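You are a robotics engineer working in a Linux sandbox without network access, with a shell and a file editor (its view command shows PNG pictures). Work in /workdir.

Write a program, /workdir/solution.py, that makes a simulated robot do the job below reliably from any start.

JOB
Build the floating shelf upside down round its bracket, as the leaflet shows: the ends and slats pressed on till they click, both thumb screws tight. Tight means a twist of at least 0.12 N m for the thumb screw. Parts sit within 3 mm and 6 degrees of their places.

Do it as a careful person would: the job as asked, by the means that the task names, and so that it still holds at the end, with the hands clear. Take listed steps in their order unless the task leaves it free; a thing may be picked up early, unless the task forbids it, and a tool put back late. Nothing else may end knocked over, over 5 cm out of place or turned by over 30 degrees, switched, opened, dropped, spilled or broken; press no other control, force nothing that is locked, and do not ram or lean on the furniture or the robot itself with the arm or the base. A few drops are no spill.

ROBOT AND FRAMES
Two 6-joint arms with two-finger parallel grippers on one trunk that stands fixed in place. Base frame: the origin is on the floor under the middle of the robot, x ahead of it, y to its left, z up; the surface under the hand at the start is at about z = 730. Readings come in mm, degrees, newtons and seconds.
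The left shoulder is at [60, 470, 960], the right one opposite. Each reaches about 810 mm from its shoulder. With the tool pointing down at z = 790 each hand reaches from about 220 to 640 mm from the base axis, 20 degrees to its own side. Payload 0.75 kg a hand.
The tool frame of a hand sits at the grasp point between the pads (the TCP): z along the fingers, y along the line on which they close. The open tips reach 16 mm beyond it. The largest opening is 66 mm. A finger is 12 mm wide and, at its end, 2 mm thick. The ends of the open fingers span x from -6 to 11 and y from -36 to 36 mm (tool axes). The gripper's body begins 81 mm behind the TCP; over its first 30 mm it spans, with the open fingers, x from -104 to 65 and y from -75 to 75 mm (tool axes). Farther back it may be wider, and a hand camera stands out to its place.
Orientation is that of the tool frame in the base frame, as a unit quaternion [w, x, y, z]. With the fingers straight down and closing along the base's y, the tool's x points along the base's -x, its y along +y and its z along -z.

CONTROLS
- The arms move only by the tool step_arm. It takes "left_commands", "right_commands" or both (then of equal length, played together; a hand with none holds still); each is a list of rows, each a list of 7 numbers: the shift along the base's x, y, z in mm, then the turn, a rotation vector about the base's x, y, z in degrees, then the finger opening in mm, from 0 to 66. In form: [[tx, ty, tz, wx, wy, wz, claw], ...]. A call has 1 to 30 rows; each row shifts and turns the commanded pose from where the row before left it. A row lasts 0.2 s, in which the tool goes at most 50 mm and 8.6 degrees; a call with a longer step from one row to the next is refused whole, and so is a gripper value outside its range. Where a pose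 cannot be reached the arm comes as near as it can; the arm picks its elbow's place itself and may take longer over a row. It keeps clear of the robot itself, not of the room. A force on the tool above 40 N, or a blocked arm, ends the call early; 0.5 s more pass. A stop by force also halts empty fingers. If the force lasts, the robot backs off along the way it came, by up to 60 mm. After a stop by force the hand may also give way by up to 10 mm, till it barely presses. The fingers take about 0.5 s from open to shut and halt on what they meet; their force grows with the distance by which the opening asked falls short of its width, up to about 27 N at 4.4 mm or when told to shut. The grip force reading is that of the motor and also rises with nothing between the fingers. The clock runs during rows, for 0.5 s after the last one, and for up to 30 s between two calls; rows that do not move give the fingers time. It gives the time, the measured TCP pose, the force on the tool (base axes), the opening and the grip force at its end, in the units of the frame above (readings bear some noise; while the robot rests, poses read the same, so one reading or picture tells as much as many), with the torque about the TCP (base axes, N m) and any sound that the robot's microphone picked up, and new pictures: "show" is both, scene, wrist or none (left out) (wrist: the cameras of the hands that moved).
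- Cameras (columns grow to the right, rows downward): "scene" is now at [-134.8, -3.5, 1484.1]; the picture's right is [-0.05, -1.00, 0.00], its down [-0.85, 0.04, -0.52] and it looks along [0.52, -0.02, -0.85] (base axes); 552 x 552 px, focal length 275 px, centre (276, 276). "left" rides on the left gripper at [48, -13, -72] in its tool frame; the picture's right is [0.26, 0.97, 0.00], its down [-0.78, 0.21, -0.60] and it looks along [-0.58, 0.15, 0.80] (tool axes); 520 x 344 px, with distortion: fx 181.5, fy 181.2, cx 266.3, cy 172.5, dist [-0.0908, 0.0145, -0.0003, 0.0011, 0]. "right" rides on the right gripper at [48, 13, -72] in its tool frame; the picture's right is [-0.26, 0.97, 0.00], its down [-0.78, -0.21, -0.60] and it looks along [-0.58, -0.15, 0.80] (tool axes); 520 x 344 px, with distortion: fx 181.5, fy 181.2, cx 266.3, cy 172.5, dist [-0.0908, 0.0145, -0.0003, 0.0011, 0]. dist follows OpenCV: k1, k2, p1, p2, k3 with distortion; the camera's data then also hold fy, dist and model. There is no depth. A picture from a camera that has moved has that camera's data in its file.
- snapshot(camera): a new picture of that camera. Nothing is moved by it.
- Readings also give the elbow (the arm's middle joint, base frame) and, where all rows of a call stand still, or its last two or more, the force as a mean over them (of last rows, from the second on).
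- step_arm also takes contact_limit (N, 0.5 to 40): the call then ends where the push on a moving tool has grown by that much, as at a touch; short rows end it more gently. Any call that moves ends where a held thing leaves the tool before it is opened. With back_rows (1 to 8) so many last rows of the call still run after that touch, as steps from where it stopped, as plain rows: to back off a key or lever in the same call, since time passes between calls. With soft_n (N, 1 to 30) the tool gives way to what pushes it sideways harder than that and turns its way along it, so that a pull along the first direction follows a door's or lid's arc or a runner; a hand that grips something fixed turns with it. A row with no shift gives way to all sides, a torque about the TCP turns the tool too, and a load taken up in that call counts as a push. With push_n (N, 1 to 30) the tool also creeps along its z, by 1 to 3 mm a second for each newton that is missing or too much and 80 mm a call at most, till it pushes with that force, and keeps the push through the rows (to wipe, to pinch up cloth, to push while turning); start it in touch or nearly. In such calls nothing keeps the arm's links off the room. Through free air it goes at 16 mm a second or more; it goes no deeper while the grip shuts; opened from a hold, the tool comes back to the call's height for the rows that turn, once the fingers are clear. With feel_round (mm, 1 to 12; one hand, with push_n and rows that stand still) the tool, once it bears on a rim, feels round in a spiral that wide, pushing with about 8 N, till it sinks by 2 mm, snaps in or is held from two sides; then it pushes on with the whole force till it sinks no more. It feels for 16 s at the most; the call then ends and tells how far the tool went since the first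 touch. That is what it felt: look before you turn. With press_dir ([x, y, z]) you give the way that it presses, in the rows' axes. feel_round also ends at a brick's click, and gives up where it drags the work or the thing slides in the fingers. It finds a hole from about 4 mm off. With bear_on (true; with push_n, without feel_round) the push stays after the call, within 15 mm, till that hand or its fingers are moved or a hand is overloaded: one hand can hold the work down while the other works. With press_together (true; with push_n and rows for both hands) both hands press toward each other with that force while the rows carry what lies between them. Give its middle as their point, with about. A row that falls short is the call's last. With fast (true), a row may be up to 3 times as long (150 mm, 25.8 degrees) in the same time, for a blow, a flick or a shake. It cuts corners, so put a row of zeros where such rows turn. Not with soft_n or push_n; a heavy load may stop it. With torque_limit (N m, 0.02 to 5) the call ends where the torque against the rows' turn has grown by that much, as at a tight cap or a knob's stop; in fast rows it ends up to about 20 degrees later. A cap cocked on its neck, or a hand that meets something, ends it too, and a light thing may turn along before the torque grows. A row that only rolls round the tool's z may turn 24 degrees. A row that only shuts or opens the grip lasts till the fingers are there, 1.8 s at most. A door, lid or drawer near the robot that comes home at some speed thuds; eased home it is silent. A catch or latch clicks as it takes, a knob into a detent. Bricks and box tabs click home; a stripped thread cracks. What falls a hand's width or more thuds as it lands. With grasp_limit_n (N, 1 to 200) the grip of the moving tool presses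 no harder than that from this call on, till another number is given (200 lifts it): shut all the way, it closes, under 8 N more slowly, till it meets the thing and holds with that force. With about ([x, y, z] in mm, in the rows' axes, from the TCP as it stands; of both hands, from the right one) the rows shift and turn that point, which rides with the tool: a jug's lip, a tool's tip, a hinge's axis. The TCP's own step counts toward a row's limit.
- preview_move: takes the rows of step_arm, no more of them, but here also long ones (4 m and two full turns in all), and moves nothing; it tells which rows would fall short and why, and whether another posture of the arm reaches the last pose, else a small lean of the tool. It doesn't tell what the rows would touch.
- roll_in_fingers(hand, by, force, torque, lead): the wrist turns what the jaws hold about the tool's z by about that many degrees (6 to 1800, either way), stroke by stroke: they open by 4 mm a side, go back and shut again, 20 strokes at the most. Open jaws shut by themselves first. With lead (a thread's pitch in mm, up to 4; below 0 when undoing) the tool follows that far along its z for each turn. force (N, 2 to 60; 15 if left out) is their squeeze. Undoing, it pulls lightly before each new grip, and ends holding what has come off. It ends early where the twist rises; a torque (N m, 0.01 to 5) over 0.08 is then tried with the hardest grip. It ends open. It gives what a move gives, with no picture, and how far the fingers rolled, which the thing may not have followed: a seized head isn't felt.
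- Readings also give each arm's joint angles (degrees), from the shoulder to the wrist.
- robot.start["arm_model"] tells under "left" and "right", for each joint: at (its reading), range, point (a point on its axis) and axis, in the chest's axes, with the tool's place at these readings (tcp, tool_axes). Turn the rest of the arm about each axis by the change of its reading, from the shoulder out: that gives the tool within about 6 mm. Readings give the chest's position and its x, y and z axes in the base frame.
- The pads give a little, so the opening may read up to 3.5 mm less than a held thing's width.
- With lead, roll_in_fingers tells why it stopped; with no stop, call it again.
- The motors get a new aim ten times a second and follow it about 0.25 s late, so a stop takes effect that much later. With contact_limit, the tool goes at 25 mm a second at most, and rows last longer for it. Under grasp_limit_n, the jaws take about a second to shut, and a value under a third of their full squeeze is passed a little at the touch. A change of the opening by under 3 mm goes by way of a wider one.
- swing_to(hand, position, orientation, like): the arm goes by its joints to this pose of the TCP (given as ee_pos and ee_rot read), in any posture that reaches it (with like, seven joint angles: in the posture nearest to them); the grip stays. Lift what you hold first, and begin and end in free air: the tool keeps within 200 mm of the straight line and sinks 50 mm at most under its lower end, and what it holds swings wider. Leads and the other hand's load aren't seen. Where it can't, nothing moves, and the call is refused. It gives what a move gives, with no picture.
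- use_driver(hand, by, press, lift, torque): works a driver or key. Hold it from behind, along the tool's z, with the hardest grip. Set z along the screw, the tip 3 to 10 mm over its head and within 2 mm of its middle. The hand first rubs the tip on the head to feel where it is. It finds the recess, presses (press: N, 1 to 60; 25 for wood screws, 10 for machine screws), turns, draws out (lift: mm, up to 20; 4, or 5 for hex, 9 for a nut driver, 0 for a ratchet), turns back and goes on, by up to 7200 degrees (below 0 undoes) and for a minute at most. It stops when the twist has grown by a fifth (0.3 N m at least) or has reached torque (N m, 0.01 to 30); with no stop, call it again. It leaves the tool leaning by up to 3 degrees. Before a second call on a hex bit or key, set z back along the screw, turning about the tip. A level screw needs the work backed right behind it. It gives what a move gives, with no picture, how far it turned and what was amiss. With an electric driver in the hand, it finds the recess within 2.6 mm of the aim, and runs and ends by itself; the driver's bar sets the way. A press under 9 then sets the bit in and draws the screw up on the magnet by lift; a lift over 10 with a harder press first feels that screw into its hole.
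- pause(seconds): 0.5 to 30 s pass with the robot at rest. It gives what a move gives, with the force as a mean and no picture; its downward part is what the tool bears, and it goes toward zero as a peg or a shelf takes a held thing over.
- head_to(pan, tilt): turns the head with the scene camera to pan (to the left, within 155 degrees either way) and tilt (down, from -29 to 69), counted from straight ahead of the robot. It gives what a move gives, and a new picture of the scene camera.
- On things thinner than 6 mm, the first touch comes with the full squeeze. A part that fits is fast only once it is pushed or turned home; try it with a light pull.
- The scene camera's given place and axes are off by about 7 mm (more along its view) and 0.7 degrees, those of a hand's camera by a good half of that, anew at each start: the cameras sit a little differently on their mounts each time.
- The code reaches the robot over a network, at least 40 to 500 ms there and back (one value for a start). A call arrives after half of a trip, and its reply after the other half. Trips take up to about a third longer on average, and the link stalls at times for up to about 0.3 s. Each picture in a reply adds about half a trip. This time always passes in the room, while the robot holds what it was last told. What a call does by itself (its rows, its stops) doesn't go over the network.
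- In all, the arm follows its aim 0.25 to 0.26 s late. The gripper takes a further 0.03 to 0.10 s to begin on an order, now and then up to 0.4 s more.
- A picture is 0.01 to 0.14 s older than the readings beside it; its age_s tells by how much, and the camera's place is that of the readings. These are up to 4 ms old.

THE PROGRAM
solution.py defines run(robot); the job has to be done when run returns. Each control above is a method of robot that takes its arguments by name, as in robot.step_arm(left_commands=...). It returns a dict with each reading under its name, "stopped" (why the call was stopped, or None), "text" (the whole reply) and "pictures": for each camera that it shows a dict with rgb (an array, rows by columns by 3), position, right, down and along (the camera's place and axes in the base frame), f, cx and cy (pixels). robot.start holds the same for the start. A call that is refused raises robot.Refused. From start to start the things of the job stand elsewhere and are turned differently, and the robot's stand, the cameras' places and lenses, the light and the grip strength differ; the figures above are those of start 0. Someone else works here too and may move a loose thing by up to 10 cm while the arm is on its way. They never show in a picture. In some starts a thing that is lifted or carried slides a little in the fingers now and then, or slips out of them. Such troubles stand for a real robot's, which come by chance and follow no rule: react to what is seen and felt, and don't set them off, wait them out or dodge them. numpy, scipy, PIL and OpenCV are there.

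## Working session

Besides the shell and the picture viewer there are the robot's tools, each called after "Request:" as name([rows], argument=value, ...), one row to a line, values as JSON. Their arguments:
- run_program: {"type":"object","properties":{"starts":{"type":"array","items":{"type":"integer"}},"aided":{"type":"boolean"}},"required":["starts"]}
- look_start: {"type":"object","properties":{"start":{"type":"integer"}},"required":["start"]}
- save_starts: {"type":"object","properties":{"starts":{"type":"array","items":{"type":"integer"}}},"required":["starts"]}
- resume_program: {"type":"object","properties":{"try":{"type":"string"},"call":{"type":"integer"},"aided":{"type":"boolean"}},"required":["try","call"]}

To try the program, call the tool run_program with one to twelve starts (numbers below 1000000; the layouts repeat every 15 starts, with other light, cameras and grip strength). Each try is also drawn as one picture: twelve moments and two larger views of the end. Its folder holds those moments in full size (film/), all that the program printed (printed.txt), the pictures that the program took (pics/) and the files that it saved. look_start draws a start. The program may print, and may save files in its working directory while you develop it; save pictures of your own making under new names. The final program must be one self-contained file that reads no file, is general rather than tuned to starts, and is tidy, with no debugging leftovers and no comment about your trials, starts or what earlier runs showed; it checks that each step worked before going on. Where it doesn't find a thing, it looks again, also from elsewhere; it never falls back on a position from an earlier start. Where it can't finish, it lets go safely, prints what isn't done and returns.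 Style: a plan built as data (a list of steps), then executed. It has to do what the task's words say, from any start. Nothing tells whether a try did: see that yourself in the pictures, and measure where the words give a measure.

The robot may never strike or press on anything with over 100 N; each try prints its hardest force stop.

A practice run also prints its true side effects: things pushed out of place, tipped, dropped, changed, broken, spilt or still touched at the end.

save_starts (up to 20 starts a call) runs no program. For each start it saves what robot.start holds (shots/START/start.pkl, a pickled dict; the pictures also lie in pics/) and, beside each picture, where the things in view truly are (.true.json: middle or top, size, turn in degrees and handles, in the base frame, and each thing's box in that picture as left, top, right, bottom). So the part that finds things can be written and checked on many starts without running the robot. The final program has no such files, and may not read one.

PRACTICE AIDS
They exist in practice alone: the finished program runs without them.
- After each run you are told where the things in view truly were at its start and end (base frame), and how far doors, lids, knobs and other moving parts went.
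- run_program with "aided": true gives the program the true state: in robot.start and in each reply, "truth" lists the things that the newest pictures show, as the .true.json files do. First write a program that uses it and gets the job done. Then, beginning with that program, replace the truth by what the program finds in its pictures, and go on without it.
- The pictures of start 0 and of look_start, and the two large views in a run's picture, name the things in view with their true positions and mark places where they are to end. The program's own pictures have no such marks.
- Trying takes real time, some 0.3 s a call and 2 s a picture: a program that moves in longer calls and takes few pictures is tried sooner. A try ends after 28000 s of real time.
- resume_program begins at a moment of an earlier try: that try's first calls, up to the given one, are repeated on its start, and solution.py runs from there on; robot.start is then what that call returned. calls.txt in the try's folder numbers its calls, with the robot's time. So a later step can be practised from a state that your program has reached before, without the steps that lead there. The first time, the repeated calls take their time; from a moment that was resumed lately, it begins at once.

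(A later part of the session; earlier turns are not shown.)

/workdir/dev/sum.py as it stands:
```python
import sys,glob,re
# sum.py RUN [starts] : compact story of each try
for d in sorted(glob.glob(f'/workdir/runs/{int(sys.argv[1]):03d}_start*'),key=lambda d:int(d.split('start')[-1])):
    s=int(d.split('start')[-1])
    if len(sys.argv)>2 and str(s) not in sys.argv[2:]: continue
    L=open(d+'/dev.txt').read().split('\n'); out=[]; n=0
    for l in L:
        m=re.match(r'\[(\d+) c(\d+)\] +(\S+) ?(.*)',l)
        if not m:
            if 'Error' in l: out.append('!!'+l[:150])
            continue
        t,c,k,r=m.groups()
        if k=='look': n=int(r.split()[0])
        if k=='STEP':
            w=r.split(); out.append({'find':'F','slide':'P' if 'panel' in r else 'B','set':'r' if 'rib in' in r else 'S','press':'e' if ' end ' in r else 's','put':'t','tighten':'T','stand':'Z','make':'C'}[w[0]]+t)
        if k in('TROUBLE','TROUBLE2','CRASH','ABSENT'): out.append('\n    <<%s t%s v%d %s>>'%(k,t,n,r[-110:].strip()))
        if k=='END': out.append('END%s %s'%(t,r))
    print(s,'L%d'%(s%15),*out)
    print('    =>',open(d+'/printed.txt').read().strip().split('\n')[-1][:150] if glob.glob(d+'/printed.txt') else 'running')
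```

```bash
cd /workdir; cat src/i2_looking*; cat src/d_vision*
```

```text
# ---------------------------------------------------------------- where to look from

STATIONS = [*itertools.product((-170, 160), (-300, -90, 140, 340), [20]), *((-10, y, 20) for y in range(-390, 420, 200))]


def look_from(bench, arm, point, dislike, distance=200.0, slope=50.0, ahead=48.0):
    """Takes a hand to where its camera sees a point, and tells whether the arm reaches any such place.

    Dislike gives a cost for each level direction of view. The line of sight falls at about that slope,
    and lies that many degrees ahead of the fingers.
    """
    azimuths, slopes = np.array(list(itertools.product(range(0, 360, 15), range(40, 100, 10)))).T
    tools = np.array([turn(Z, a) @ turn(Y, s + ahead - 90) @ DOWN for a, s in zip(azimuths, slopes)])
    tools[:, :3, 3] = point - tools[:, :3, :3] @ (arm.mount.value[:3, 3] + distance * rotation_of(-ahead * Y) @ Z)
    directions = np.c_[np.cos(np.radians(azimuths)), np.sin(np.radians(azimuths)), 0 * azimuths]
    costs = (0.3 * strain(arm, tools) + dislike(directions) + ((slopes - slope) / 25) ** 2
             + np.nan_to_num(norm(arm.joints_for(tools) - arm.joints)) / 200)
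    for k in np.argsort(costs)[:np.isfinite(costs).sum()]:
        points = carry(tools[k], OPEN_HAND)
        if room(bench, points) > 20 and points[:, 2].min() > BOARD_Z + 55:
            park(bench, arm.other)
            arm.opening = FULL_OPENING
            travel(bench, arm, tools[k], 15)
            return True
    return False


def not_along(direction):
    """Dislikes looking along a direction."""
    return lambda directions: 4 * (directions @ direction) ** 2


def toward(direction):
    """Likes looking in a direction."""
    return lambda directions: -3 * directions @ direction


def arm_near(bench, point):
    return bench.left if point[1] > 0 else bench.right


def find_board(bench):
    """Finds the board and the panel with the head's camera, which is turned elsewhere if it fails."""
    board, panel = bench.board, bench.panel
    board.found = False
    for arm in bench.arms:
        park(bench, arm)
        arm.pin_command()
    if panel.found:
        bench.left.call("head_to", pan=bench.random.uniform(-20, 20), tilt=bench.random.uniform(50, 65))
    picture = bench.robot.snapshot(camera="scene")["pictures"]["scene"]
    view = View(picture, [Link(camera_reading(picture))], [])
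    chart = Chart([view], (150, 900, -800, 800), 4)
    anywhere = np.ones(chart.grid.shape[:2], bool)
    panel.put(chart.matches(PANEL, shift(z=BOARD_Z), range(0, 360, 2), anywhere, 1)[0][1])
    under = (abs(chart.grid - panel.pose[:2, 3]) < (150, 250)).all(-1)
    board.put(chart.matches(STOCKED, shift(z=BOARD_Z), range(-25, 26), under, 1)[0][1])
    view.bodies = [Body(STOCKED, board.chain), panel]
    Fit([view], None, {body.link: (4, 4, 0, 0, 0, 1) for body in (board, panel)}).seek().refine()
    say('scene', board.pose[:3, 3], heading(board.pose), panel.pose[:3, 3], agreement([view], panel))
    if agreement([view], panel)[0] < 0.5:
        raise Trouble("the head's camera does not show the panel")


def calibrate(bench, arm):
    """Has a hand find its camera's place, and then its own from three pictures of the panel."""
    side, shots, board, panel = SIDES[arm.hand], [], bench.board, bench.panel
    for way, aside in ((-side * Y, 60), (unit(X - side * Y), 130), (X, 60)):
        point = carry(panel.pose, (-40, aside * side, 0)) + bench.random.uniform(-15, 15, 3)
        if look_from(bench, arm, point, toward(way), 250, 60, 30):
            if not shots:
                bench.calibrate_camera(arm)
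            shots.append((arm.joints, arm.link, bench.view(arm)))
    before = board.link.value, panel.link.value
    for order in itertools.permutations(shots):
        arm.forget()
        board.link.value, panel.link.value = before
        for arm.joints, arm.link, view in order:
            arm.link.value = arm.true_pose(arm.joints)
            bench.look(arm, {board: board.level_spread(3, 0.7)}, view)
        arm.read(arm.reply)
        if min((agreement([view], panel)[0] for *_, view in shots), default=0) > 0.55:
            return
    raise Trouble(f"the {arm.hand} hand's pictures do not fit the panel")


def get_bearings(bench):
    """Finds the board and the panel, and how wrong each arm's readings are."""
    find_board(bench)
    for arm in bench.arms:
        calibrate(bench, arm)
    bench.block.put(bench.board.pose @ BLOCK_PLACE)
    bench.surveyed = True


def overview(bench):
    """Pictures from above the whole board, never twice from the same places."""
    views, stations = [], carry(bench.board.pose, STATIONS + bench.random.uniform(-20, 20, np.shape(STATIONS)))
    for arm in sorted(bench.arms, key=lambda arm: abs(arm.pose[1, 3])):
        points = [point for point in stations if arm_near(bench, point) is arm]
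        while points:
            point = points.pop(np.argmin(norm(points - arm.pose[:3, 3])))
            if look_from(bench, arm, point, not_along(Y), 260, 75, 15):
                views.append(bench.look(arm))
    bench.block.put(bench.board.pose @ BLOCK_PLACE)
    Fit(views, [bench.block], {bench.block.link: bench.block.level_spread(3, 1)}).seek().refine()
    say('block', gap(bench.board.pose @ BLOCK_PLACE, bench.block.pose), agreement(views, bench.block))
    return views


def close_ups(bench, point, distance, arm=None):
    """Pictures of a point from three sides."""
    arm, ways = arm or arm_near(bench, point), ring(0, 0, 0, 1, 3) @ rotation_of(Z * bench.random.uniform(0, 120))
    return [bench.look(arm) for way in ways if look_from(bench, arm, point, toward(way), distance, 55, 27)]


def confirm_panel(bench, arm=None):
    """Looks the panel over after a knock. A push along its length hardly shows, so such pushes are tried out."""
    panel, shape, bench.knocked = bench.panel, assembly(bench), False
    views = close_ups(bench, panel.middle, 260, arm)
    for view in views:
        view.bodies = [body for body in view.bodies if panel.link not in body.chain]
    trials = [Part(panel.name, shape, panel.pose @ shift(y=y)) for y in range(-120, 121, 20)]
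    scores = [try_out(views, trial, (6, 2)) - norm((trial.pose - panel.pose)[:3, 3]) / 1500 for trial in trials] if views else []
    say('confirm', np.round(scores, 2))
    if max(scores, default=1) < 0.35:
        panel.lose()
        raise Trouble("the panel is not where it was")
    if scores:
        panel.put(trials[np.argmax(scores)].pose)


def search(bench, views, area):
    """Takes up the missing parts that some views show, after a closer look where they leave a doubt."""
    for name, point in find_parts(bench, views, area) if views else ():
        if bench.missing(name) and all(norm(part.middle - point) > 20 for part in bench.loose(name)):
            views = close_ups(bench, point, 180 if name == "thumb screw" else 230)
            if views and name == "thumb screw":
                find_screw(bench, views, point)
            elif views:
                find_parts(bench, views, around(point, 220))


def find_missing(bench):
    """Looks for each missing part round the place where it was last seen, and then all over the bench."""
    for part in bench.missing():
        if not part.found and part.seen_before:
            point = np.r_[part.middle[:2], BOARD_Z + 15]
            search(bench, close_ups(bench, point, 270), around(point, 260))
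    if bench.missing():
        search(bench, overview(bench), surveyed_area(bench))
    bench.searches = bench.searches + 1 if bench.missing() else 0
    if bench.missing():
        raise Trouble("not found: " + ", ".join(part.name for part in bench.missing()))
# ---------------------------------------------------------------- fitting edge models to pictures

MARK_SPACING = 4.0
EDGE_WORTH = 24.0


class Body:
    """A shape at the end of a chain of links."""

    def __init__(self, shape, chain, grow=-0.1):
        self.shape, self.chain, self.grow = shape, tuple(chain), grow

    @property
    def pose(self):
        return end_of(self.chain)


class View:
    """A picture, the chain of links that places its camera, and the bodies that it may show."""

    def __init__(self, picture, chain, bodies, fingers=()):
        self.rgb, self.chain, self.fingers = picture["rgb"], tuple(chain), list(fingers)
        self.bodies = [*bodies, *fingers]
        self.focal = np.array([picture["f"], picture.get("fy", picture["f"])])
        self.centre = np.array([picture["cx"], picture["cy"]]) - 0.5
        self.dist = np.array(picture.get("dist", np.zeros(5)), float)
        self.size = np.array(self.rgb.shape[1::-1])
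        self._slopes = None

    @property
    def pose(self):
        return end_of(self.chain)

    @property
    def slopes(self):
        """Colour gradients along x and y, and the brightness against which they count."""
        if self._slopes is None:
            image = cv2.GaussianBlur(self.rgb.astype(np.float32), (0, 0), 0.6)
            scale = 1 / (cv2.GaussianBlur(image.mean(2), (0, 0), 3) + 40)
            self._slopes = (cv2.Scharr(image, -1, 1, 0) / 32, cv2.Scharr(image, -1, 0, 1) / 32, scale)
        return self._slopes

    def project(self, local):
        """The pixels of points given in the camera's frame."""
        depth = np.maximum(local[..., 2], 1.0)
        x, y = local[..., 0] / depth, local[..., 1] / depth
        k1, k2, p1, p2, k3 = self.dist
        r2 = np.minimum(x * x + y * y, 6)
        gain = 1 + r2 * (k1 + r2 * (k2 + r2 * k3))
        return np.stack([x * gain + 2 * p1 * x * y + p2 * (r2 + 2 * x * x),
                         y * gain + p1 * (r2 + 2 * y * y) + 2 * p2 * x * y], -1) * self.focal + self.centre

    def pixels(self, points):
        return self.project(carry(inverse(self.pose), points))

    def rays(self, pixels):
        """The directions, in the base frame, in which these pixels look."""
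        matrix = np.array([[self.focal[0], 0, self.centre[0]], [0, self.focal[1], self.centre[1]], [0, 0, 1]])
        flat = cv2.undistortPoints(np.array(pixels, float).reshape(-1, 1, 2), matrix, self.dist)[:, 0]
        return unit(np.c_[flat, np.ones(len(flat))]) @ self.pose[:3, :3].T

    def sees(self, points, own=None, border=3):
        """Whether each point is in the picture with no body in front of it."""
        camera = self.pose
        local = carry(inverse(camera), points)
        pixels = self.project(local)
        seen = (local[:, 2] > 12) & (pixels > border).all(1) & (pixels < self.size - 1 - border).all(1)
        for body in self.bodies:
            if seen.any():
                back = inverse(body.pose)
                grow = -0.1 if body is own else body.grow
                seen[seen] = ~body.shape.hides(carry(back, camera[:3, 3]), carry(back, points[seen]), grow)
        return seen

    def profiles(self, pixels, normals, reach):
        """How strongly an edge runs across each normal, at each pixel's distance along it."""
        along_x, along_y, scale = self.slopes
        offsets = np.arange(-reach, reach + 1, dtype=np.float32)
        line = (pixels[:, None] + normals[:, None] * offsets[:, None]).astype(np.float32)
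        tangent = (normals[:, None, ::-1] * (-1, 1)).astype(np.float32)
        grids = [line + tangent * side for side in (-1.5, 0, 1.5)]
        gx = sum(cv2.remap(along_x, grid, None, cv2.INTER_LINEAR) for grid in grids) / 3
        gy = sum(cv2.remap(along_y, grid, None, cv2.INTER_LINEAR) for grid in grids) / 3
        nx, ny = normals[:, None, :1], normals[:, None, 1:]
        across, along = norm(gx * nx + gy * ny), norm(gy * nx - gx * ny)
        return np.maximum(across - 0.7 * along, 0), cv2.remap(scale, line, None, cv2.INTER_LINEAR)


class Marks:
    """The points on a body's edges that a view should show, and the edges found near them."""

    def __init__(self, view, body, reach, spacing=MARK_SPACING):
        self.view, self.body = view, body
        place, camera = body.pose, view.pose
        points, steps, owners = body.shape.marks(carry(inverse(place), camera[:3, 3]))
        relative = inverse(camera) @ place
        ends = [view.project(carry(relative, points + steps * side)) for side in (-0.5, 0.5)]
        run = ends[1] - ends[0]
        keep = np.diff(np.floor(np.cumsum(np.minimum(norm(run), spacing)) / spacing + 1e-6), prepend=0) > 0
        keep[keep] = view.sees(carry(place, points[keep]), body)
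        self.points, self.count, self.reach = points[keep], int(keep.sum()), reach
        if not self.count:
            return
        # The marks of one edge err together, so a long edge counts for little more than a short one.
        self.weights = 1 / (1 + np.bincount(owners[keep])[owners[keep]] * spacing / EDGE_WORTH)
        self.pixels = view.project(carry(relative, self.points))
        self.normals = unit(run[keep][:, ::-1] * (-1, 1))
        power, scale = view.profiles(self.pixels, self.normals, reach + 1)
        before, middle, after = power[:, :-2], power[:, 1:-1], power[:, 2:]
        peak = (middle > before) & (middle >= after)
        self.offsets = np.arange(-reach, reach + 1) + peak * (after - before) / (
            2 * np.maximum(2 * middle - before - after, 1e-6))
        contrast = (middle * scale[:, 1:-1]) ** 2
        self.strength = peak * contrast / (contrast + 0.045 ** 2)

    def linearise(self, columns):
        """Each mark's shift along its normal so far, and its rate for each free link."""
        camera = self.view.pose
        world = carry(self.body.pose, self.points)
        local = carry(inverse(camera), world)
        here = self.view.project(local)
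        slope = np.stack([((self.view.project(local + 0.01 * axis) - here) * self.normals).sum(1)
                          for axis in (X, Y, Z)], 1) * 100 @ camera[:3, :3].T
        rates = np.zeros((self.count, 6 * len(columns)))
        for chain, sign in ((self.body.chain, 1), (self.view.chain, -1)):
            frame = np.eye(4)
            for link in chain:
                frame = frame @ link.value
                if link in columns:
                    pull = slope @ frame[:3, :3]
                    lever = np.radians(np.cross(carry(inverse(frame), world), pull))
                    rates[:, 6 * columns[link]:6 * columns[link] + 6] += sign * np.c_[pull, lever]
        return ((here - self.pixels) * self.normals).sum(1), rates

    def match(self, position, blur):
        """The miss to the likeliest edge for each mark, and the trust in it."""
        misses = self.offsets - position[:, None]
        weights = self.strength * np.exp(-0.5 * (misses / blur) ** 2)
        rows, best = np.arange(self.count), weights.argmax(1)
        return misses[rows, best], weights[rows, best] / (weights.sum(1) + 0.3)


def gather(views, bodies, reach, spacing=MARK_SPACING):
    found = [Marks(view, body, reach, spacing) for view in views for body in view.bodies
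             if bodies is None or body in bodies]
    return [marks for marks in found if marks.count]


def agreement(views, *bodies):
    """The share of some bodies' visible edge marks that lie on edges, and their number."""
    found = gather(views, bodies, 2)
    hits = sum((marks.strength * np.exp(-0.5 * (marks.offsets / 1.2) ** 4)).max(1) @ marks.weights for marks in found)
    return hits / (sum(marks.weights.sum() for marks in found) + 1e-9), sum(marks.count for marks in found)


def as_matrix(spread):
    """A spread is six standard deviations, or a matrix whose columns are the likely steps."""
    spread = np.array(spread, float)
    return spread if spread.ndim == 2 else np.diag(spread)[:, spread > 0]


def seen_from(frame, spread):
    """A spread that is given in the axes of a frame, in those of the frame's parent."""
    axes = frame[:3, :3]
    lever = np.radians(np.cross(frame[:3, 3], axes.T).T)
    return np.block([[axes, lever], [np.zeros((3, 3)), axes]]) @ as_matrix(spread)


class Fit:
    """Moves the links of spreads (link: its spread) to where the bodies' edges fit the views."""

    def __init__(self, views, bodies, spreads):
        self.views, self.bodies = views, bodies
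        self.columns = {link: k for k, link in enumerate(spreads)}
        self.priors = {link: link.value for link in spreads}
        self.scale = block_diag(*map(as_matrix, spreads.values()))
        self.guess = np.zeros(self.scale.shape[1])
        self.covariance = np.eye(len(self.guess))

    def adopt(self, guess):
        self.guess = guess
        for link, step in zip(self.columns, (self.scale @ guess).reshape(-1, 6)):
            link.value = self.priors[link] @ twist(step)

    def undo(self):
        self.adopt(np.zeros(len(self.guess)))

    def doubt(self, link):
        """The covariance that is left for a link."""
        scale = self.scale[6 * self.columns[link]:][:6]
        return scale @ self.covariance @ scale.T

    def seek(self, links=None, bodies=None, rounds=7, tries=1200):
        """A random search that narrows down from round to round, for some links by some bodies."""
        bodies = bodies or self.bodies
        found = gather(self.views, bodies, 1, 6)
        if not found:
            return self
        chosen = np.repeat([link in (links or self.columns) for link in self.columns], 6)
        chosen = np.eye(len(self.guess))[:, self.scale[chosen].any(0)]
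        rates = np.concatenate([marks.linearise(self.columns)[1] for marks in found]) @ self.scale @ chosen
        reach = int(np.clip(3 * np.percentile(norm(rates), 80), 4, 45))
        peaks = np.zeros((len(rates), 4 * reach + 5), np.float32)
        row = 0
        for marks in gather(self.views, bodies, reach, 6):
            cells = np.round(2 * (marks.offsets + reach + 1)).astype(int)
            np.add.at(peaks, (row + np.arange(marks.count)[:, None], cells), marks.strength)
            row += marks.count
        keep = np.unique(np.linspace(0, len(rates) - 1, 500).astype(int))
        rates, peaks = rates[keep].astype(np.float32), peaks[keep]
        weights = np.concatenate([marks.weights for marks in found]).astype(np.float32)
        total, weights = weights.sum(), weights[keep] / weights[keep].sum()
        starts, free = np.arange(len(peaks)) * peaks.shape[1], chosen.shape[1]
        random = np.random.default_rng(0)
        guesses = np.r_[np.zeros((1, free)), random.normal(size=(3 * tries, free)) * 1.2]
        for blur in np.geomspace(max(reach / 9, 1.2), 0.9, rounds):
            kernel = cv2.getGaussianKernel(2 * int(6 * blur) + 1, 2 * blur).astype(np.float32)
            field = cv2.filter2D(peaks, -1, kernel.T / kernel.max(), borderType=cv2.BORDER_CONSTANT)
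            field = field / (1 + 0.5 * field)
            field -= 0.6 * cv2.blur(field, (int(16 * blur) | 1, 1))
            cells = (2 * (guesses.astype(np.float32) @ rates.T + reach + 1) + 0.5).astype(int)
            scores = field.ravel()[cells.clip(0, peaks.shape[1] - 1) + starts] @ weights
            elite = guesses[np.argsort(((guesses + self.guess @ chosen) ** 2).sum(1) / (3 * total) - scores)[:tries // 20]]
            spread = np.linalg.inv(rates.T * weights @ rates / (0.6 * blur) ** 2 + 4 * np.eye(free))
            steps = random.normal(size=(tries, free)) @ np.linalg.cholesky(spread).T
            guesses = np.r_[elite, elite[(random.random(tries) ** 2 * len(elite)).astype(int)] + steps]
        self.adopt(self.guess + chosen @ elite[0])
        return self

    def refine(self, blurs=(1.3, 0.8)):
        """Least squares on the edges nearest the marks."""
        for blur in blurs:
            found = gather(self.views, self.bodies, int(2.5 * blur + 1.5))
            for _ in range(3):
                normal, pull = np.eye(len(self.guess)), -self.guess
                for marks in found:
                    position, rates = marks.linearise(self.columns)
                    rates = rates @ self.scale
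                    miss, trust = marks.match(position, blur)
                    trust = 2 * trust * marks.weights / max(blur, 0.8) ** 2
                    normal += rates.T @ (rates * trust[:, None])
                    pull += rates.T @ (miss * trust)
                self.adopt(self.guess + np.linalg.solve(normal, pull))
        self.covariance = np.linalg.inv(normal)
        return self
```

```bash
cd /workdir; cat dev/build.py; cat dev/hooks.py; cat dev/ed.py; python dev/sum.py 44 2>&1 | cut -c1-260 | head -120
```

```text
import glob,sys
# build.py [upto-letter] [extra files]: concatenates src into solution.py
up=sys.argv[1] if len(sys.argv)>1 else 'z'
t=''.join(open(f).read().rstrip('\n')+'\n\n\n' for f in sorted(glob.glob('/workdir/src/*.py')) if f.split('/')[-1][0]<=up)+''.join(open(f).read().rstrip('\n')+'\n\n\n' for f in sys.argv[2:])
open('/workdir/solution.py','w').write(t.rstrip('\n')+'\n'); compile(t,'solution.py','exec'); print(t.count('\n'),'lines')
import pickle,os,time,traceback
np.set_printoptions(precision=2,suppress=True,linewidth=220)
START=int(os.getcwd().split('start')[-1]) if 'start' in os.getcwd() else 0
LOG=open('dev.txt','w',buffering=1) if 'start' in os.getcwd() else None
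STATE={'t':0,'n':0,'calls':0}
def NOTE(*a): pass
def say(*a): print('[%d c%d]'%(STATE['t'],STATE['calls']),*[('%.2f'%x if isinstance(x,(float,np.floating)) else re.sub(r'(?<=\[) +|(?<= ) +| +(?=\])','',str(x))) for x in a],file=LOG)
def _draw(view,s=1.5):
    im=cv2.resize(np.ascontiguousarray(view.rgb[...,::-1]),None,fx=s,fy=s,interpolation=cv2.INTER_CUBIC)
    for m in gather([view],None,2,4):
        hit=(m.strength*np.exp(-.5*(m.offsets/.9)**4)).max(1)
        for p,h in zip(m.pixels,hit): cv2.circle(im,tuple(np.int32(((p+.5)*s-.5)*16)),12,(0,255,0) if h>.3 else (255,0,255),-1,cv2.LINE_AA,4)
    return np.ascontiguousarray(im[::-1,::-1]) if view.rgb.shape[0]!=view.rgb.shape[1] else im
_look=Bench.look
def _hook_look(self,arm,sought=None,*a,**k):
    t=time.process_time(); before=arm.pose; old={p:p.link.value for p in self.bodies}; v=_look(self,arm,sought,*a,**k); t=time.process_time()-t
    STATE['n']+=1; n=STATE['n']; im=_draw(v); cv2.putText(im,'%d t%d %s'%(n,STATE['t'],arm.hand),(4,14),0,.5,(0,255,255),1); cv2.imwrite('v%03d.jpg'%n,im)
    txt=' '.join('%s:%.2f/%d%s'%(p.name,*agreement([v],p),str(gap(old[p],p.link.value).round(1))+_terr(p)) for p in dict.fromkeys([*(sought or {}),*([arm.held] if arm.held else [])]) if p in old)
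    txt+=''.join(' ABS:%s%d'%(p.name[:4],p.absences) for p in self.unsteady() if p.absences)
    say('  look',n,arm.hand[0],'%.1fs'%t,gap(before,arm.pose).round(1),'P%.2f/%d B%.2f/%d'%(*agreement([v],self.panel),*agreement([v],self.board)),txt)
    pickle.dump(dict(rgb=v.rgb,focal=v.focal,centre=v.centre,dist=v.dist,tool=arm.pose,mount=arm.mount.value,width=arm.width,hand=arm.hand,truth=STATE.get('truth'),old=[old.get(p) for p in self.parts],board=self.board.pose,block=self.block.pose,joints=arm.joints,errors=arm.errors,parts=[(p.name,p.pose,'arm' if isinstance(p.on,Arm) else p.on and p.on.name) for p in self.parts]),open('v%03d.pkl'%n,'wb'))
    return v
Bench.look=_hook_look
CL=[]; _call=Arm.call
def _hook_call(self,control,**o):
    q=self.joints; r=_call(self,control,**o); CL.append((self.hand,control,o,q,self.joints,self.aim,self.wound,self.held and self.held.name,r['stopped'],r.get(self.hand+'_force'))); len(CL)%200 or pickle.dump(CL,open('cl.pkl','wb')); STATE['t']=r['t']; STATE['calls']+=1
    extra=[l for l in r['text'].split('\n') if not any(l.startswith(k) for k in ('t:','left_','right_','left j','right j','chest','head pan','truth'))]
    if extra or r['stopped']: say('  >>',control,' | '.join(extra)[:300])
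    return r
Arm.call=_hook_call
_view=Bench.view
class _Tap:
    def __init__(s,r): s.r=r
    def snapshot(s,**k): x=s.r.snapshot(**k); STATE['truth']=x.get('truth') or []; return x
def _hook_view(self,arm):
    STATE['calls']+=1; r=self.robot; self.robot=_Tap(r)
    try: return _view(self,arm)
    finally: self.robot=r
def _terr(p):
    T=[x for x in STATE.get('truth',[]) if dict(slat='plain',end='end piece').get(p.name,p.name) in x['name'] and p.name not in('board','block')]
    if not T: return ''
    x=min(T,key=lambda x:norm(p.middle-x['centre'])); tilt=np.degrees(np.arccos(np.clip(p.pose[2,2],-1,1)))
    return ' E%s t%.1f/%d'%(str((p.middle-x['centre']).round(1)),tilt,x['tilt'])
Bench.view=_hook_view
def tru(arm,*keys):
    return ' '.join('%s(%d,%d,%d)y%dt%d'%(k[0],*x['centre'],x['yaw'],x['tilt']) for k in keys for x in arm.reply.get('truth') or [] if k in x['name'])

_run=run
def run(robot):
    t=time.process_time()
    try: _run(robot)
    except Exception: say('CRASH',traceback.format_exc())
    say('END cpu',time.process_time()-t)

# ---- practice only: starts 1000..1999 let parts fall on purpose
if 1000<=START<2000:
    _rng=np.random.default_rng(START); _take=take_hold; _follow=Arm.follow; DOOM={'n':0}
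    def take_hold(arm,part,grasp,refuge):
        _take(arm,part,grasp,refuge)
        if part.name!='panel' and DOOM['n']<5 and _rng.random()<(0.45 if 'slat' in part.name or 'screw' in part.name or part.name in('bracket','spar') else 0.2): DOOM['t']=STATE['t']+_rng.uniform(1,13); DOOM['part']=part
        else: DOOM['part']=None
    def _doomed_follow(self,path,rest=0,push=None,**o):
        if self.held and self.held is DOOM.get('part') and STATE['t']+0.2*len(path)+0.5>DOOM['t']:
            DOOM['part']=None
            if push is None and not np.isnan(path).any():
                k=int(np.clip((DOOM['t']-STATE['t'])/0.2,1,len(path))); _follow(self,path[:k]); DOOM['n']+=1
                say('DROP',self.held.name,self.held.middle)
                self.grip(min(self.width+12,66)); self.send([],rest=3); self.grip(0); self.start_afresh()
                raise Trouble('dropped on purpose')
        return _follow(self,path,rest,push,**o)
    Arm.follow=_doomed_follow
def ed(f,*pairs):
    f='/workdir/src/'+f if '/' not in f else f
    import glob
    f=glob.glob(f+'*')[0]; t=open(f).read()
    for a,b in zip(pairs[::2],pairs[1::2]):
        assert t.count(a)==1,(t.count(a),a)
        t=t.replace(a,b)
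    open(f,'w').write(t)
def fn(f,name,new,end=None):
    "replaces a top-level def/class or (indented) method by name"
    import glob,re
    f=glob.glob('/workdir/src/'+f+'*')[0]; t=open(f).read()
    m=list(re.finditer(r'^( *)(def|class) %s\b'%name,t,re.M)); assert len(m)==1,(name,len(m)); m=m[0]
    e=re.compile(r'\n\n+ {0,%d}\S'%len(m[1])).search(t,m.end())
    while e and len(m[1])==0 and t[e.start():e.end()].count('\n')<3: e=re.compile(r'\n\n+\S').search(t,e.end())
    open(f,'w').write(t[:m.start()]+new.strip('\n')+(t[e.start():] if e else '\n'))
19 L4 F0 F38 P111 r186 r281 r332 S377 S515 S613 B659 S737 
    <<TROUBLE t767 v146 pped: stopped in row 2 (right hand): the held thing left the tool; the commanded pose is now the measured one>> 
    <<TROUBLE2 t767 v146 pped: stopped in row 1 (right hand): the held thing left the tool; the commanded pose is now the measured one>> C780 F793 S839 s839 S856 s909 t926 
    <<TROUBLE t953 v178 put the right thumb screw in the left arm does not reach>> 
    <<TROUBLE2 t972 v182 the thumb screw is not where it was>> C982 F994 t1066 T1156 t1284 T1337 END1479 cpu 189.65
    => The shelf is built, and both thumb screws are tight.
38 L8 F0 F54 Z154 
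    <<TROUBLE t187 v29 opped: stopped in row 1 (left hand): the held thing left the tool; the commanded pose is now the measured one>> C197 F212 
    <<TROUBLE t366 v60 find the parts not found: thumb screw>> F377 
    <<TROUBLE t493 v85 find the parts not found: thumb screw>> F504 
    <<TROUBLE t732 v125 find the parts not found: thumb screw>> F744 P870 
    <<ABSENT t987 v167 thumb screw>> C987 F1000 
    <<TROUBLE t1206 v207 find the parts not found: thumb screw>> F1219 
    <<TROUBLE t1410 v244 find the parts not found: thumb screw>> F1422 
    <<TROUBLE t1615 v284 find the parts not found: thumb screw>> F1627 r1783 r1905 r2027 S2158 S2236 S2367 B2423 S2532 s2596 S2617 s2743 t2764 T2901 t3060 
    <<TROUBLE t3060 v492 put the left thumb screw in no hand can bring the thumb screw to its place>> C3072 F3088 
    <<TROUBLE t3299 v532 find the parts not found: thumb screw>> F3311 
    <<TROUBLE t3501 v569 find the parts not found: thumb screw>> F3514 t3699 
    <<TROUBLE t3699 v606 put the left thumb screw in no hand can bring the thumb screw to its place>> C3710 F3726 
    <<TROUBLE t3915 v646 find the parts not found: thumb screw>> F3927 
    <<TROUBLE t4092 v680 find the parts not found: thumb screw>> F4104 
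    <<TROUBLE t4281 v714 find the parts not found: thumb screw>> F4294 
    <<TROUBLE t4484 v751 find the parts not found: thumb screw>> F4495 t4649 
    <<TROUBLE t4649 v782 put the left thumb screw in no hand can bring the thumb screw to its place>> C4661 F4674 
    <<TROUBLE t4807 v813 find the parts not found: thumb screw>> F4819 
    <<TROUBLE t4944 v841 find the parts not found: thumb screw>> F4955 
    <<TROUBLE t5085 v869 find the parts not found: thumb screw>> F5096 t5248 
    <<TROUBLE t5248 v900 put the left thumb screw in no hand can bring the thumb screw to its place>> C5259 F5273 
    <<TROUBLE t5482 v943 find the parts not found: thumb screw>> F5493 
    <<TROUBLE t5680 v980 find the parts not found: thumb screw>> F5691 
    <<TROUBLE t5897 v1023 find the parts not found: thumb screw>> F5908 
    <<TROUBLE t6097 v1060 find the parts not found: thumb screw>> F6108 
    <<TROUBLE t6311 v1100 find the parts not found: thumb screw>> F6328 
    <<TROUBLE t6515 v1137 find the parts not found: thumb screw>> END6526 cpu 628.72
    => Not done: find the parts; put the left thumb screw in; tighten the left thumb screw
43 L13 F0 F39 P115 r159 r280 r331 S376 
    <<TROUBLE t588 v85 set the spar across the ribs the spar's notches did not take the ribs>> C613 S626 S682 S813 B859 S955 s1003 S1025 s1073 t1089 T1139 t1272 T1319 END1489 cpu 129.74
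    => The shelf is built, and both thumb screws are tight.
45 L0 F0 F43 
    <<ABSENT t147 v28 bracket>> C147 F164 P182 r311 r412 r463 S509 S568 S665 B711 S811 s862 S881 s932 t950 T996 t1142 T1193 END1333 cpu 135.08
    => The shelf is built, and both thumb screws are tight.
51 L6 F0 F43 
    <<TROUBLE t143 v28 find the parts not found: end>> F154 P188 r227 r327 r426 S479 S541 S687 B735 S812 s862 S911 s964 t981 T1087 t1209 T1258 END1413 cpu 148.30
    => The shelf is built, and both thumb screws are tight.
56 L11 F0 F43 
    <<TROUBLE t160 v40 find the parts not found: thumb screw>> F169 
    <<TROUBLE t280 v68 find the parts not found: thumb screw>> F290 P338 
    <<ABSENT t367 v88 thumb screw>> C367 F377 r486 r572 r622 S666 S731 S872 B913 S1013 s1061 S1077 s1123 t1140 T1246 t1367 T1420 END1548 cpu 196.93
    => The shelf is built, and both thumb screws are tight.
59 L14 F0 F41 Z139 P187 r310 r434 r486 S532 S582 S673 B715 S796 s845 S861 s911 t928 T976 t1105 T1154 END1290 cpu 127.17
    => The shelf is built, and both thumb screws are tight.
61 L1 F0 F39 P139 r209 r252 r300 S346 S398 
    <<TROUBLE t446 v84 set the right end on its dowels there is no other place for the drilled slat>> C475 S487 
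    <<TROUBLE t487 v87 set the right end on its dowels there is no other place for the drilled slat>> C515 S529 
    <<TROUBLE t529 v90 set the right end on its dowels there is no other place for the drilled slat>> C554 S567 
    <<TROUBLE t567 v93 set the right end on its dowels there is no other place for the drilled slat>> C592 S605 
    <<TROUBLE t605 v96 set the right end on its dowels there is no other place for the drilled slat>> C627 S639 
    <<TROUBLE t639 v99 set the right end on its dowels there is no other place for the drilled slat>> C663 END680 cpu 165.98
    => Not done: set the right end on its dowels; press the right end till it clicks; set the left end on its dowels; press the left end till it clicks; slid
1002 L12 F0 F48 P138 r180 r288 r346 S398 
    <<TROUBLE t431 v68 set the spar across the ribs dropped on purpose>> C439 F452 S499 
    <<TROUBLE t549 v81 set the spar across the ribs dropped on purpose>> C558 F571 S596 
    <<TROUBLE t656 v95 set the spar across the ribs the right hand missed the spar>> C695 S708 
    <<TROUBLE t790 v111 set the spar across the ribs dropped on purpose>> C820 S836 
    <<TROUBLE t861 v122 set the spar across the ribs the spar has shifted in the fingers>> C892 S907 
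    <<TROUBLE t940 v134 set the spar across the ribs dropped on purpose>> C954 F967 END997 cpu 156.76
    => Not done: set the spar across the ribs; set the right end on its dowels; press the right end till it clicks; set the left end on its dowels; press the
1008 L3 F0 F43 P125 r204 r261 r312 S362 S425 
    <<TROUBLE t506 v85 set the right end on its dowels dropped on purpose>> C514 F530 S549 
    <<TROUBLE t598 v95 opped: stopped in row 8 (left hand): the held thing left the tool; the commanded pose is now the measured one>> C611 F624 S639 
    <<TROUBLE t682 v105 set the right end on its dowels dropped on purpose>> C690 F705 S725 S869 B966 
    <<TROUBLE t1002 v155 slide the bracket through the spar dropped on purpose>> C1016 F1030 B1047 S1133 s1185 S1208 
    <<TROUBLE t1230 v192 pped: stopped in row 9 (right hand): the held thing left the tool; the commanded pose is now the measured one>> C1243 F1255 S1274 
    <<TROUBLE t1309 v202 set the drilled slat on its dowels dropped on purpose>> C1317 F1331 S1352 
    <<TROUBLE t1404 v212 l passed its limit at 45 N (the readings are from after the stop); the commanded pose is now the measured one>> C1418 S1432 
    <<TROUBLE t1461 v218 set the drilled slat on its dowels the drilled slat is not where it was>> C1475 F1487 S1505 
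    <<TROUBLE t1551 v228 set the drilled slat on its dowels dropped on purpose>> C1559 F1574 S1597 s1660 t1748 
    <<TROUBLE t1827 v269 m was stopped: stopped in row 3 (right hand): the arm was blocked; the commanded pose is now the measured one>> 
    <<TROUBLE2 t1836 v271 the right arm does not reach>> C1848 
    <<ABSENT t1864 v274 thumb screw>> C1864 F1879 t1918 
    <<TROUBLE t1947 v287 m was stopped: stopped in row 3 (right hand): the arm was blocked; the commanded pose is now the measured one>> 
    <<TROUBLE2 t1959 v289 the right arm does not reach>> C1972 
    <<ABSENT t1988 v292 thumb screw>> C1988 F2014 t2061 T2120 
    <<TROUBLE t2279 v332 tighten the right thumb screw the thumb screw did not get tight>> C2290 T2302 
    <<TROUBLE t2576 v368 tighten the right thumb screw the thumb screw did not get tight>> C2586 T2599 
    <<TROUBLE t2991 v414 tighten the right thumb screw the thumb screw did not get tight>> C3002 T3016 
    <<TROUBLE t3195 v435 tighten the right thumb screw the thumb screw did not get tight>> C3205 T3217 
    <<TROUBLE t3314 v454 tighten the right thumb screw the fingers missed the thumb screw>> C3330 T3345 
    <<TROUBLE t3724 v500 tighten the right thumb screw the thumb screw did not get tight>> C3735 END3760 cpu 410.75
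    => Not done: tighten the right thumb screw; put the left thumb screw in; tighten the left thumb screw
1014 L9 F0 F41 P116 r185 r230 r280 S324 S386 S464 B507 S584 s632 S648 s706 t730 
    <<TROUBLE t760 v144 put the right thumb screw in dropped on purpose>> C769 F781 
    <<TROUBLE t1022 v193 find the parts not found: thumb screw>> F1033 
    <<TROUBLE t1261 v239 find the parts not found: thumb screw>> F1271 t1297 T1356 t1485 
    <<TROUBLE t1520 v283 put the left thumb screw in dropped on purpose>> C1528 F1541 t1585 T1685 END1858 cpu 190.08
    => The shelf is built, and both thumb screws are tight.
```

```bash
cd /workdir; grep -E '\] (screw|LEG thumb|TROUBLE|at thumb)' runs/044_start19/dev.txt | cut -c1-260; echo; grep -E '\] (screw|LEG thumb|TROUBLE|at thumb)' runs/044_start38/dev.txt | cut -c1-220 | head -50
```

```text
[96 c64] screw [516.19 229.22 766.] [(np.float64(0.7), 9, None), (np.float64(0.7), 9, None), (np.float64(0.7), 5, None), (np.float64(0.67), 6, None)]
[111 c70] screw [653.69 244.22 754.] [(np.float64(0.61), 5, None), (np.float64(0.6), 4, None), (np.float64(0.61), 6, None), (np.float64(0.6), 4, None)]
[767 c494] TROUBLE set the plain slat on its dowels the right arm was stopped: stopped in row 2 (right hand): the held thing left the tool; the commanded pose is now the measured one 
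[767 c495] TROUBLE2 the left arm was stopped: stopped in row 1 (right hand): the held thing left the tool; the commanded pose is now the measured one 
[926 c587] LEG thumb screw 6.10 left Stop [-4. -3. 37. -34. 128. 15.] [458.59 -135.73 787.] -91.40
[942 c597] at thumb screw [-0.48 0.84 -0.73 -0.11 0.19 0.01]
[953 c604] TROUBLE put the right thumb screw in the left arm does not reach 
[972 c620] TROUBLE2 the thumb screw is not where it was 
[1034 c646] screw [465.66 84.9 784.] [(np.float64(0.25), 0, 'panel')]
[1047 c652] screw [620.66 254.9 802.] [(np.float64(0.22), 42, None), (np.float64(0.23), 11, None), (np.float64(0.2), 100, None), (np.float64(0.2), 28, None)]
[1066 c659] screw [508.16 202.4 748.] [(np.float64(0.59), 97, None), (np.float64(0.46), 48, None), (np.float64(0.48), 46, None), (np.float64(0.45), 34, None)]
[1066 c659] LEG thumb screw 8.90 right Passing [0. 1. 38. -119. 119. 16.] [456.6 -135.29 787.] -2.15
[1096 c668] at thumb screw [-0.39 0.6 -0.27 -0.01 0.18 0.12]
[1114 c681] at thumb screw [0.04 0.03 -0.1 0.04 -0.12 -0.01]
[1284 c784] LEG thumb screw 1.76 left Stop [-0. -2. 38. -95. 124. 24.] [461.64 80.37 787.] -152.53
[1303 c795] at thumb screw [-0.77 -0.66 0.03 0.07 0.01 -0.12]

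[132 c64] screw [652.65 171.26 766.] [(np.float64(0.77), 4, None), (np.float64(0.77), 5, None), (np.float64(0.77), 5, None), (np.float64(0.77), 5, None)]
[154 c71] screw [460.15 -83.74 766.] [(np.float64(0.73), 5, None), (np.float64(0.73), 5, None), (np.float64(0.73), 4, None), (np.float64(0.73), 2, None)]
[154 c71] LEG thumb screw 5.40 left Stop [-3. 0. 40. 0. 142. -0.] [629.6 196.83 743.] -60.11
[181 c81] at thumb screw [0.24 0.58 0.07 0.07 0.04 0.16]
[187 c85] TROUBLE stand the thumb screws safely the left arm was stopped: stopped in row 1 (left hand): the held thing left the tool; the commanded pose is now the measured one 
[258 c112] screw [465.28 -99.97 802.] [(np.float64(0.22), 39, None), (np.float64(0.21), 37, None), (np.float64(0.21), 59, None), (np.float64(0.2), 25, None)]
[333 c147] screw [645.15 -596.24 802.] [(np.float64(0.19), 37, None), (np.float64(0.19), 13, None), (np.float64(0.17), 91, None), (np.float64(0.18), 125, None)]
[366 c160] screw [767.65 -401.24 760.] [(np.float64(0.3), 83, None), (np.float64(0.32), 45, None), (np.float64(0.32), 165, None), (np.float64(0.31), 43, None)]
[366 c160] TROUBLE find the parts not found: thumb screw 
[456 c204] screw [645.15 -596.24 802.] [(np.float64(0.2), 40, None), (np.float64(0.19), 53, None), (np.float64(0.18), 17, None), (np.float64(0.17), 19, None)]
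[476 c210] screw [670.15 -626.24 802.] [(np.float64(0.25), 14, None), (np.float64(0.24), 3, None), (np.float64(0.23), 12, None), (np.float64(0.21), 21, None)]
[493 c216] TROUBLE find the parts not found: thumb screw 
[545 c236] screw [435.28 -67.47 802.] [(np.float64(0.28), 119, None), (np.float64(0.27), 59, None), (np.float64(0.27), 72, None), (np.float64(0.25), 19, None)]
[563 c242] screw [452.78 -104.97 802.] [(np.float64(0.25), 29, None), (np.float64(0.25), 116, None), (np.float64(0.24), 15, None), (np.float64(0.23), 19, None)]
[597 c254] screw [470.28 -99.97 802.] [(np.float64(0.24), 35, None), (np.float64(0.26), 15, None), (np.float64(0.25), 58, None), (np.float64(0.23), 90, None)]
[616 c260] screw [437.78 -77.47 802.] [(np.float64(0.24), 5, None), (np.float64(0.24), 7, None), (np.float64(0.24), 90, None), (np.float64(0.22), 5, None)]
[694 c294] screw [637.65 -601.24 802.] [(np.float64(0.17), 56, None), (np.float64(0.19), 19, None), (np.float64(0.18), 12, None), (np.float64(0.17), 39, None)]
[710 c300] screw [660.15 -598.74 802.] [(np.float64(0.2), 34, None), (np.float64(0.22), 33, None), (np.float64(0.18), 65, None), (np.float64(0.18), 48, None)]
[732 c307] screw [467.65 -101.24 802.] [(np.float64(0.24), 29, None), (np.float64(0.22), 19, None), (np.float64(0.23), 57, None), (np.float64(0.21), 122, None)]
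[732 c307] TROUBLE find the parts not found: thumb screw 
[824 c352] screw [635.15 -618.74 802.] [(np.float64(0.24), 120, None), (np.float64(0.23), 24, None), (np.float64(0.21), 7, None), (np.float64(0.21), 29, None)]
[840 c358] screw [660.15 -593.74 802.] [(np.float64(0.19), 20, None), (np.float64(0.18), 39, None), (np.float64(0.2), 13, None), (np.float64(0.18), 58, None)]
[870 c370] screw [755.15 -283.74 754.] [(np.float64(0.45), 84, None), (np.float64(0.38), 75, None), (np.float64(0.39), 45, None), (np.float64(0.37), 41, None)]
[870 c370] LEG thumb screw 5.85 left Stop [-2. 3. 40. 73. 126. -25.] [627.44 136.79 743.] 59.68
[904 c383] at thumb screw [1.05 0.97 0.21 -0.11 0.01 -0.03]
[1030 c445] screw [594.13 -389.97 784.] [(np.float64(0.32), 62, None), (np.float64(0.31), 117, None), (np.float64(0.26), 61, None), (np.float64(0.23), 109, None)]
[1070 c458] screw [636.63 -584.97 802.] [(np.float64(0.21), 73, None), (np.float64(0.19), 47, None), (np.float64(0.18), 46, None), (np.float64(0.19), 90, None)]
[1087 c464] screw [564.13 -422.47 796.] [(np.float64(0.19), 66, None), (np.float64(0.17), 76, None), (np.float64(0.17), 113, None), (np.float64(0.18), 25, None)]
[1156 c497] screw [607.65 156.26 802.] [(np.float64(0.27), 42, None), (np.float64(0.26), 24, None), (np.float64(0.25), 5, None), (np.float64(0.25), 42, None)]
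[1182 c505] screw [665.15 -598.74 802.] [(np.float64(0.21), 33, None), (np.float64(0.2), 33, None), (np.float64(0.18), 123, None), (np.float64(0.18), 42, None)]
[1206 c513] TROUBLE find the parts not found: thumb screw 
[1245 c531] screw [579.13 -384.97 802.] [(np.float64(0.23), 70, None), (np.float64(0.24), 29, None), (np.float64(0.22), 31, None), (np.float64(0.14), 68, None)]
[1268 c538] screw [614.13 -607.47 802.] [(np.float64(0.23), 70, None), (np.float64(0.2), 67, None), (np.float64(0.18), 121, None), (np.float64(0.19), 101, None)]
[1352 c578] screw [647.65 -596.24 802.] [(np.float64(0.19), 23, None), (np.float64(0.19), 42, None), (np.float64(0.17), 25, None), (np.float64(0.18), 14, None)]
[1371 c584] screw [647.65 -596.24 802.] [(np.float64(0.18), 30, None), (np.float64(0.19), 45, None), (np.float64(0.17), 126, None), (np.float64(0.17), 41, None)]
[1410 c597] TROUBLE find the parts not found: thumb screw 
[1449 c615] screw [664.13 -597.47 778.] [(np.float64(0.23), 11, None), (np.float64(0.2), 169, None), (np.float64(0.21), 8, None), (np.float64(0.19), 62, None)]
[1482 c628] screw [784.13 -404.97 742.] [(np.float64(0.37), 57, None), (np.float64(0.37), 127, None), (np.float64(0.38), 56, None), (np.float64(0.33), 126, None)]
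[1493 c634] screw [764.13 -402.47 760.] [(np.float64(0.37), 34, None), (np.float64(0.38), 105, None), (np.float64(0.39), 47, None), (np.float64(0.37), 13, None)]
[1556 c666] screw [607.65 156.26 802.] [(np.float64(0.28), 55, None), (np.float64(0.27), 91, None), (np.float64(0.26), 44, None), (np.float64(0.26), 124, None)]
[1579 c673] screw [617.65 -611.24 802.] [(np.float64(0.24), 72, None), (np.float64(0.22), 48, None), (np.float64(0.2), 132, None), (np.float64(0.22), 54, None)]
[1598 c679] screw [622.65 -611.24 802.] [(np.float64(0.25), 8, None), (np.float64(0.23), 8, None), (np.float64(0.21), 14, None), (np.float64(0.21), 10, None)]
[1615 c685] TROUBLE find the parts not found: thumb screw 
[1655 c703] screw [661.63 -594.97 784.] [(np.float64(0.18), 4, None), (np.float64(0.17), 2, None), (np.float64(0.18), 170, None), (np.float64(0.17), 6, None)]
[1673 c709] screw [636.63 -589.97 796.] [(np.float64(0.17), 7, None), (np.float64(0.17), 7, None), (np.float64(0.17), 7, None), (np.float64(0.17), 8, None)]
[1744 c743] screw [647.65 -593.74 802.] [(np.float64(0.19), 12, None), (np.float64(0.21), 8, None), (np.float64(0.2), 14, None), (np.float64(0.19), 127, None)]
[1766 c751] screw [602.65 133.76 802.] [(np.float64(0.26), 82, None), (np.float64(0.24), 46, None), (np.float64(0.23), 35, None), (np.float64(0.25), 39, None)]
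[1783 c758] screw [765.15 -401.24 760.] [(np.float64(0.39), 12, None), (np.float64(0.38), 66, None), (np.float64(0.4), 102, None), (np.float64(0.36), 78, None)]
[2764 c1255] LEG thumb screw 9.44 left Stop [-0. 2. 40. 95. 124. -24.] [470.43 -84.55 773.] 28.62
[2792 c1267] at thumb screw [0.03 0.77 0.47 -0.18 -0.09 -0.2]
```

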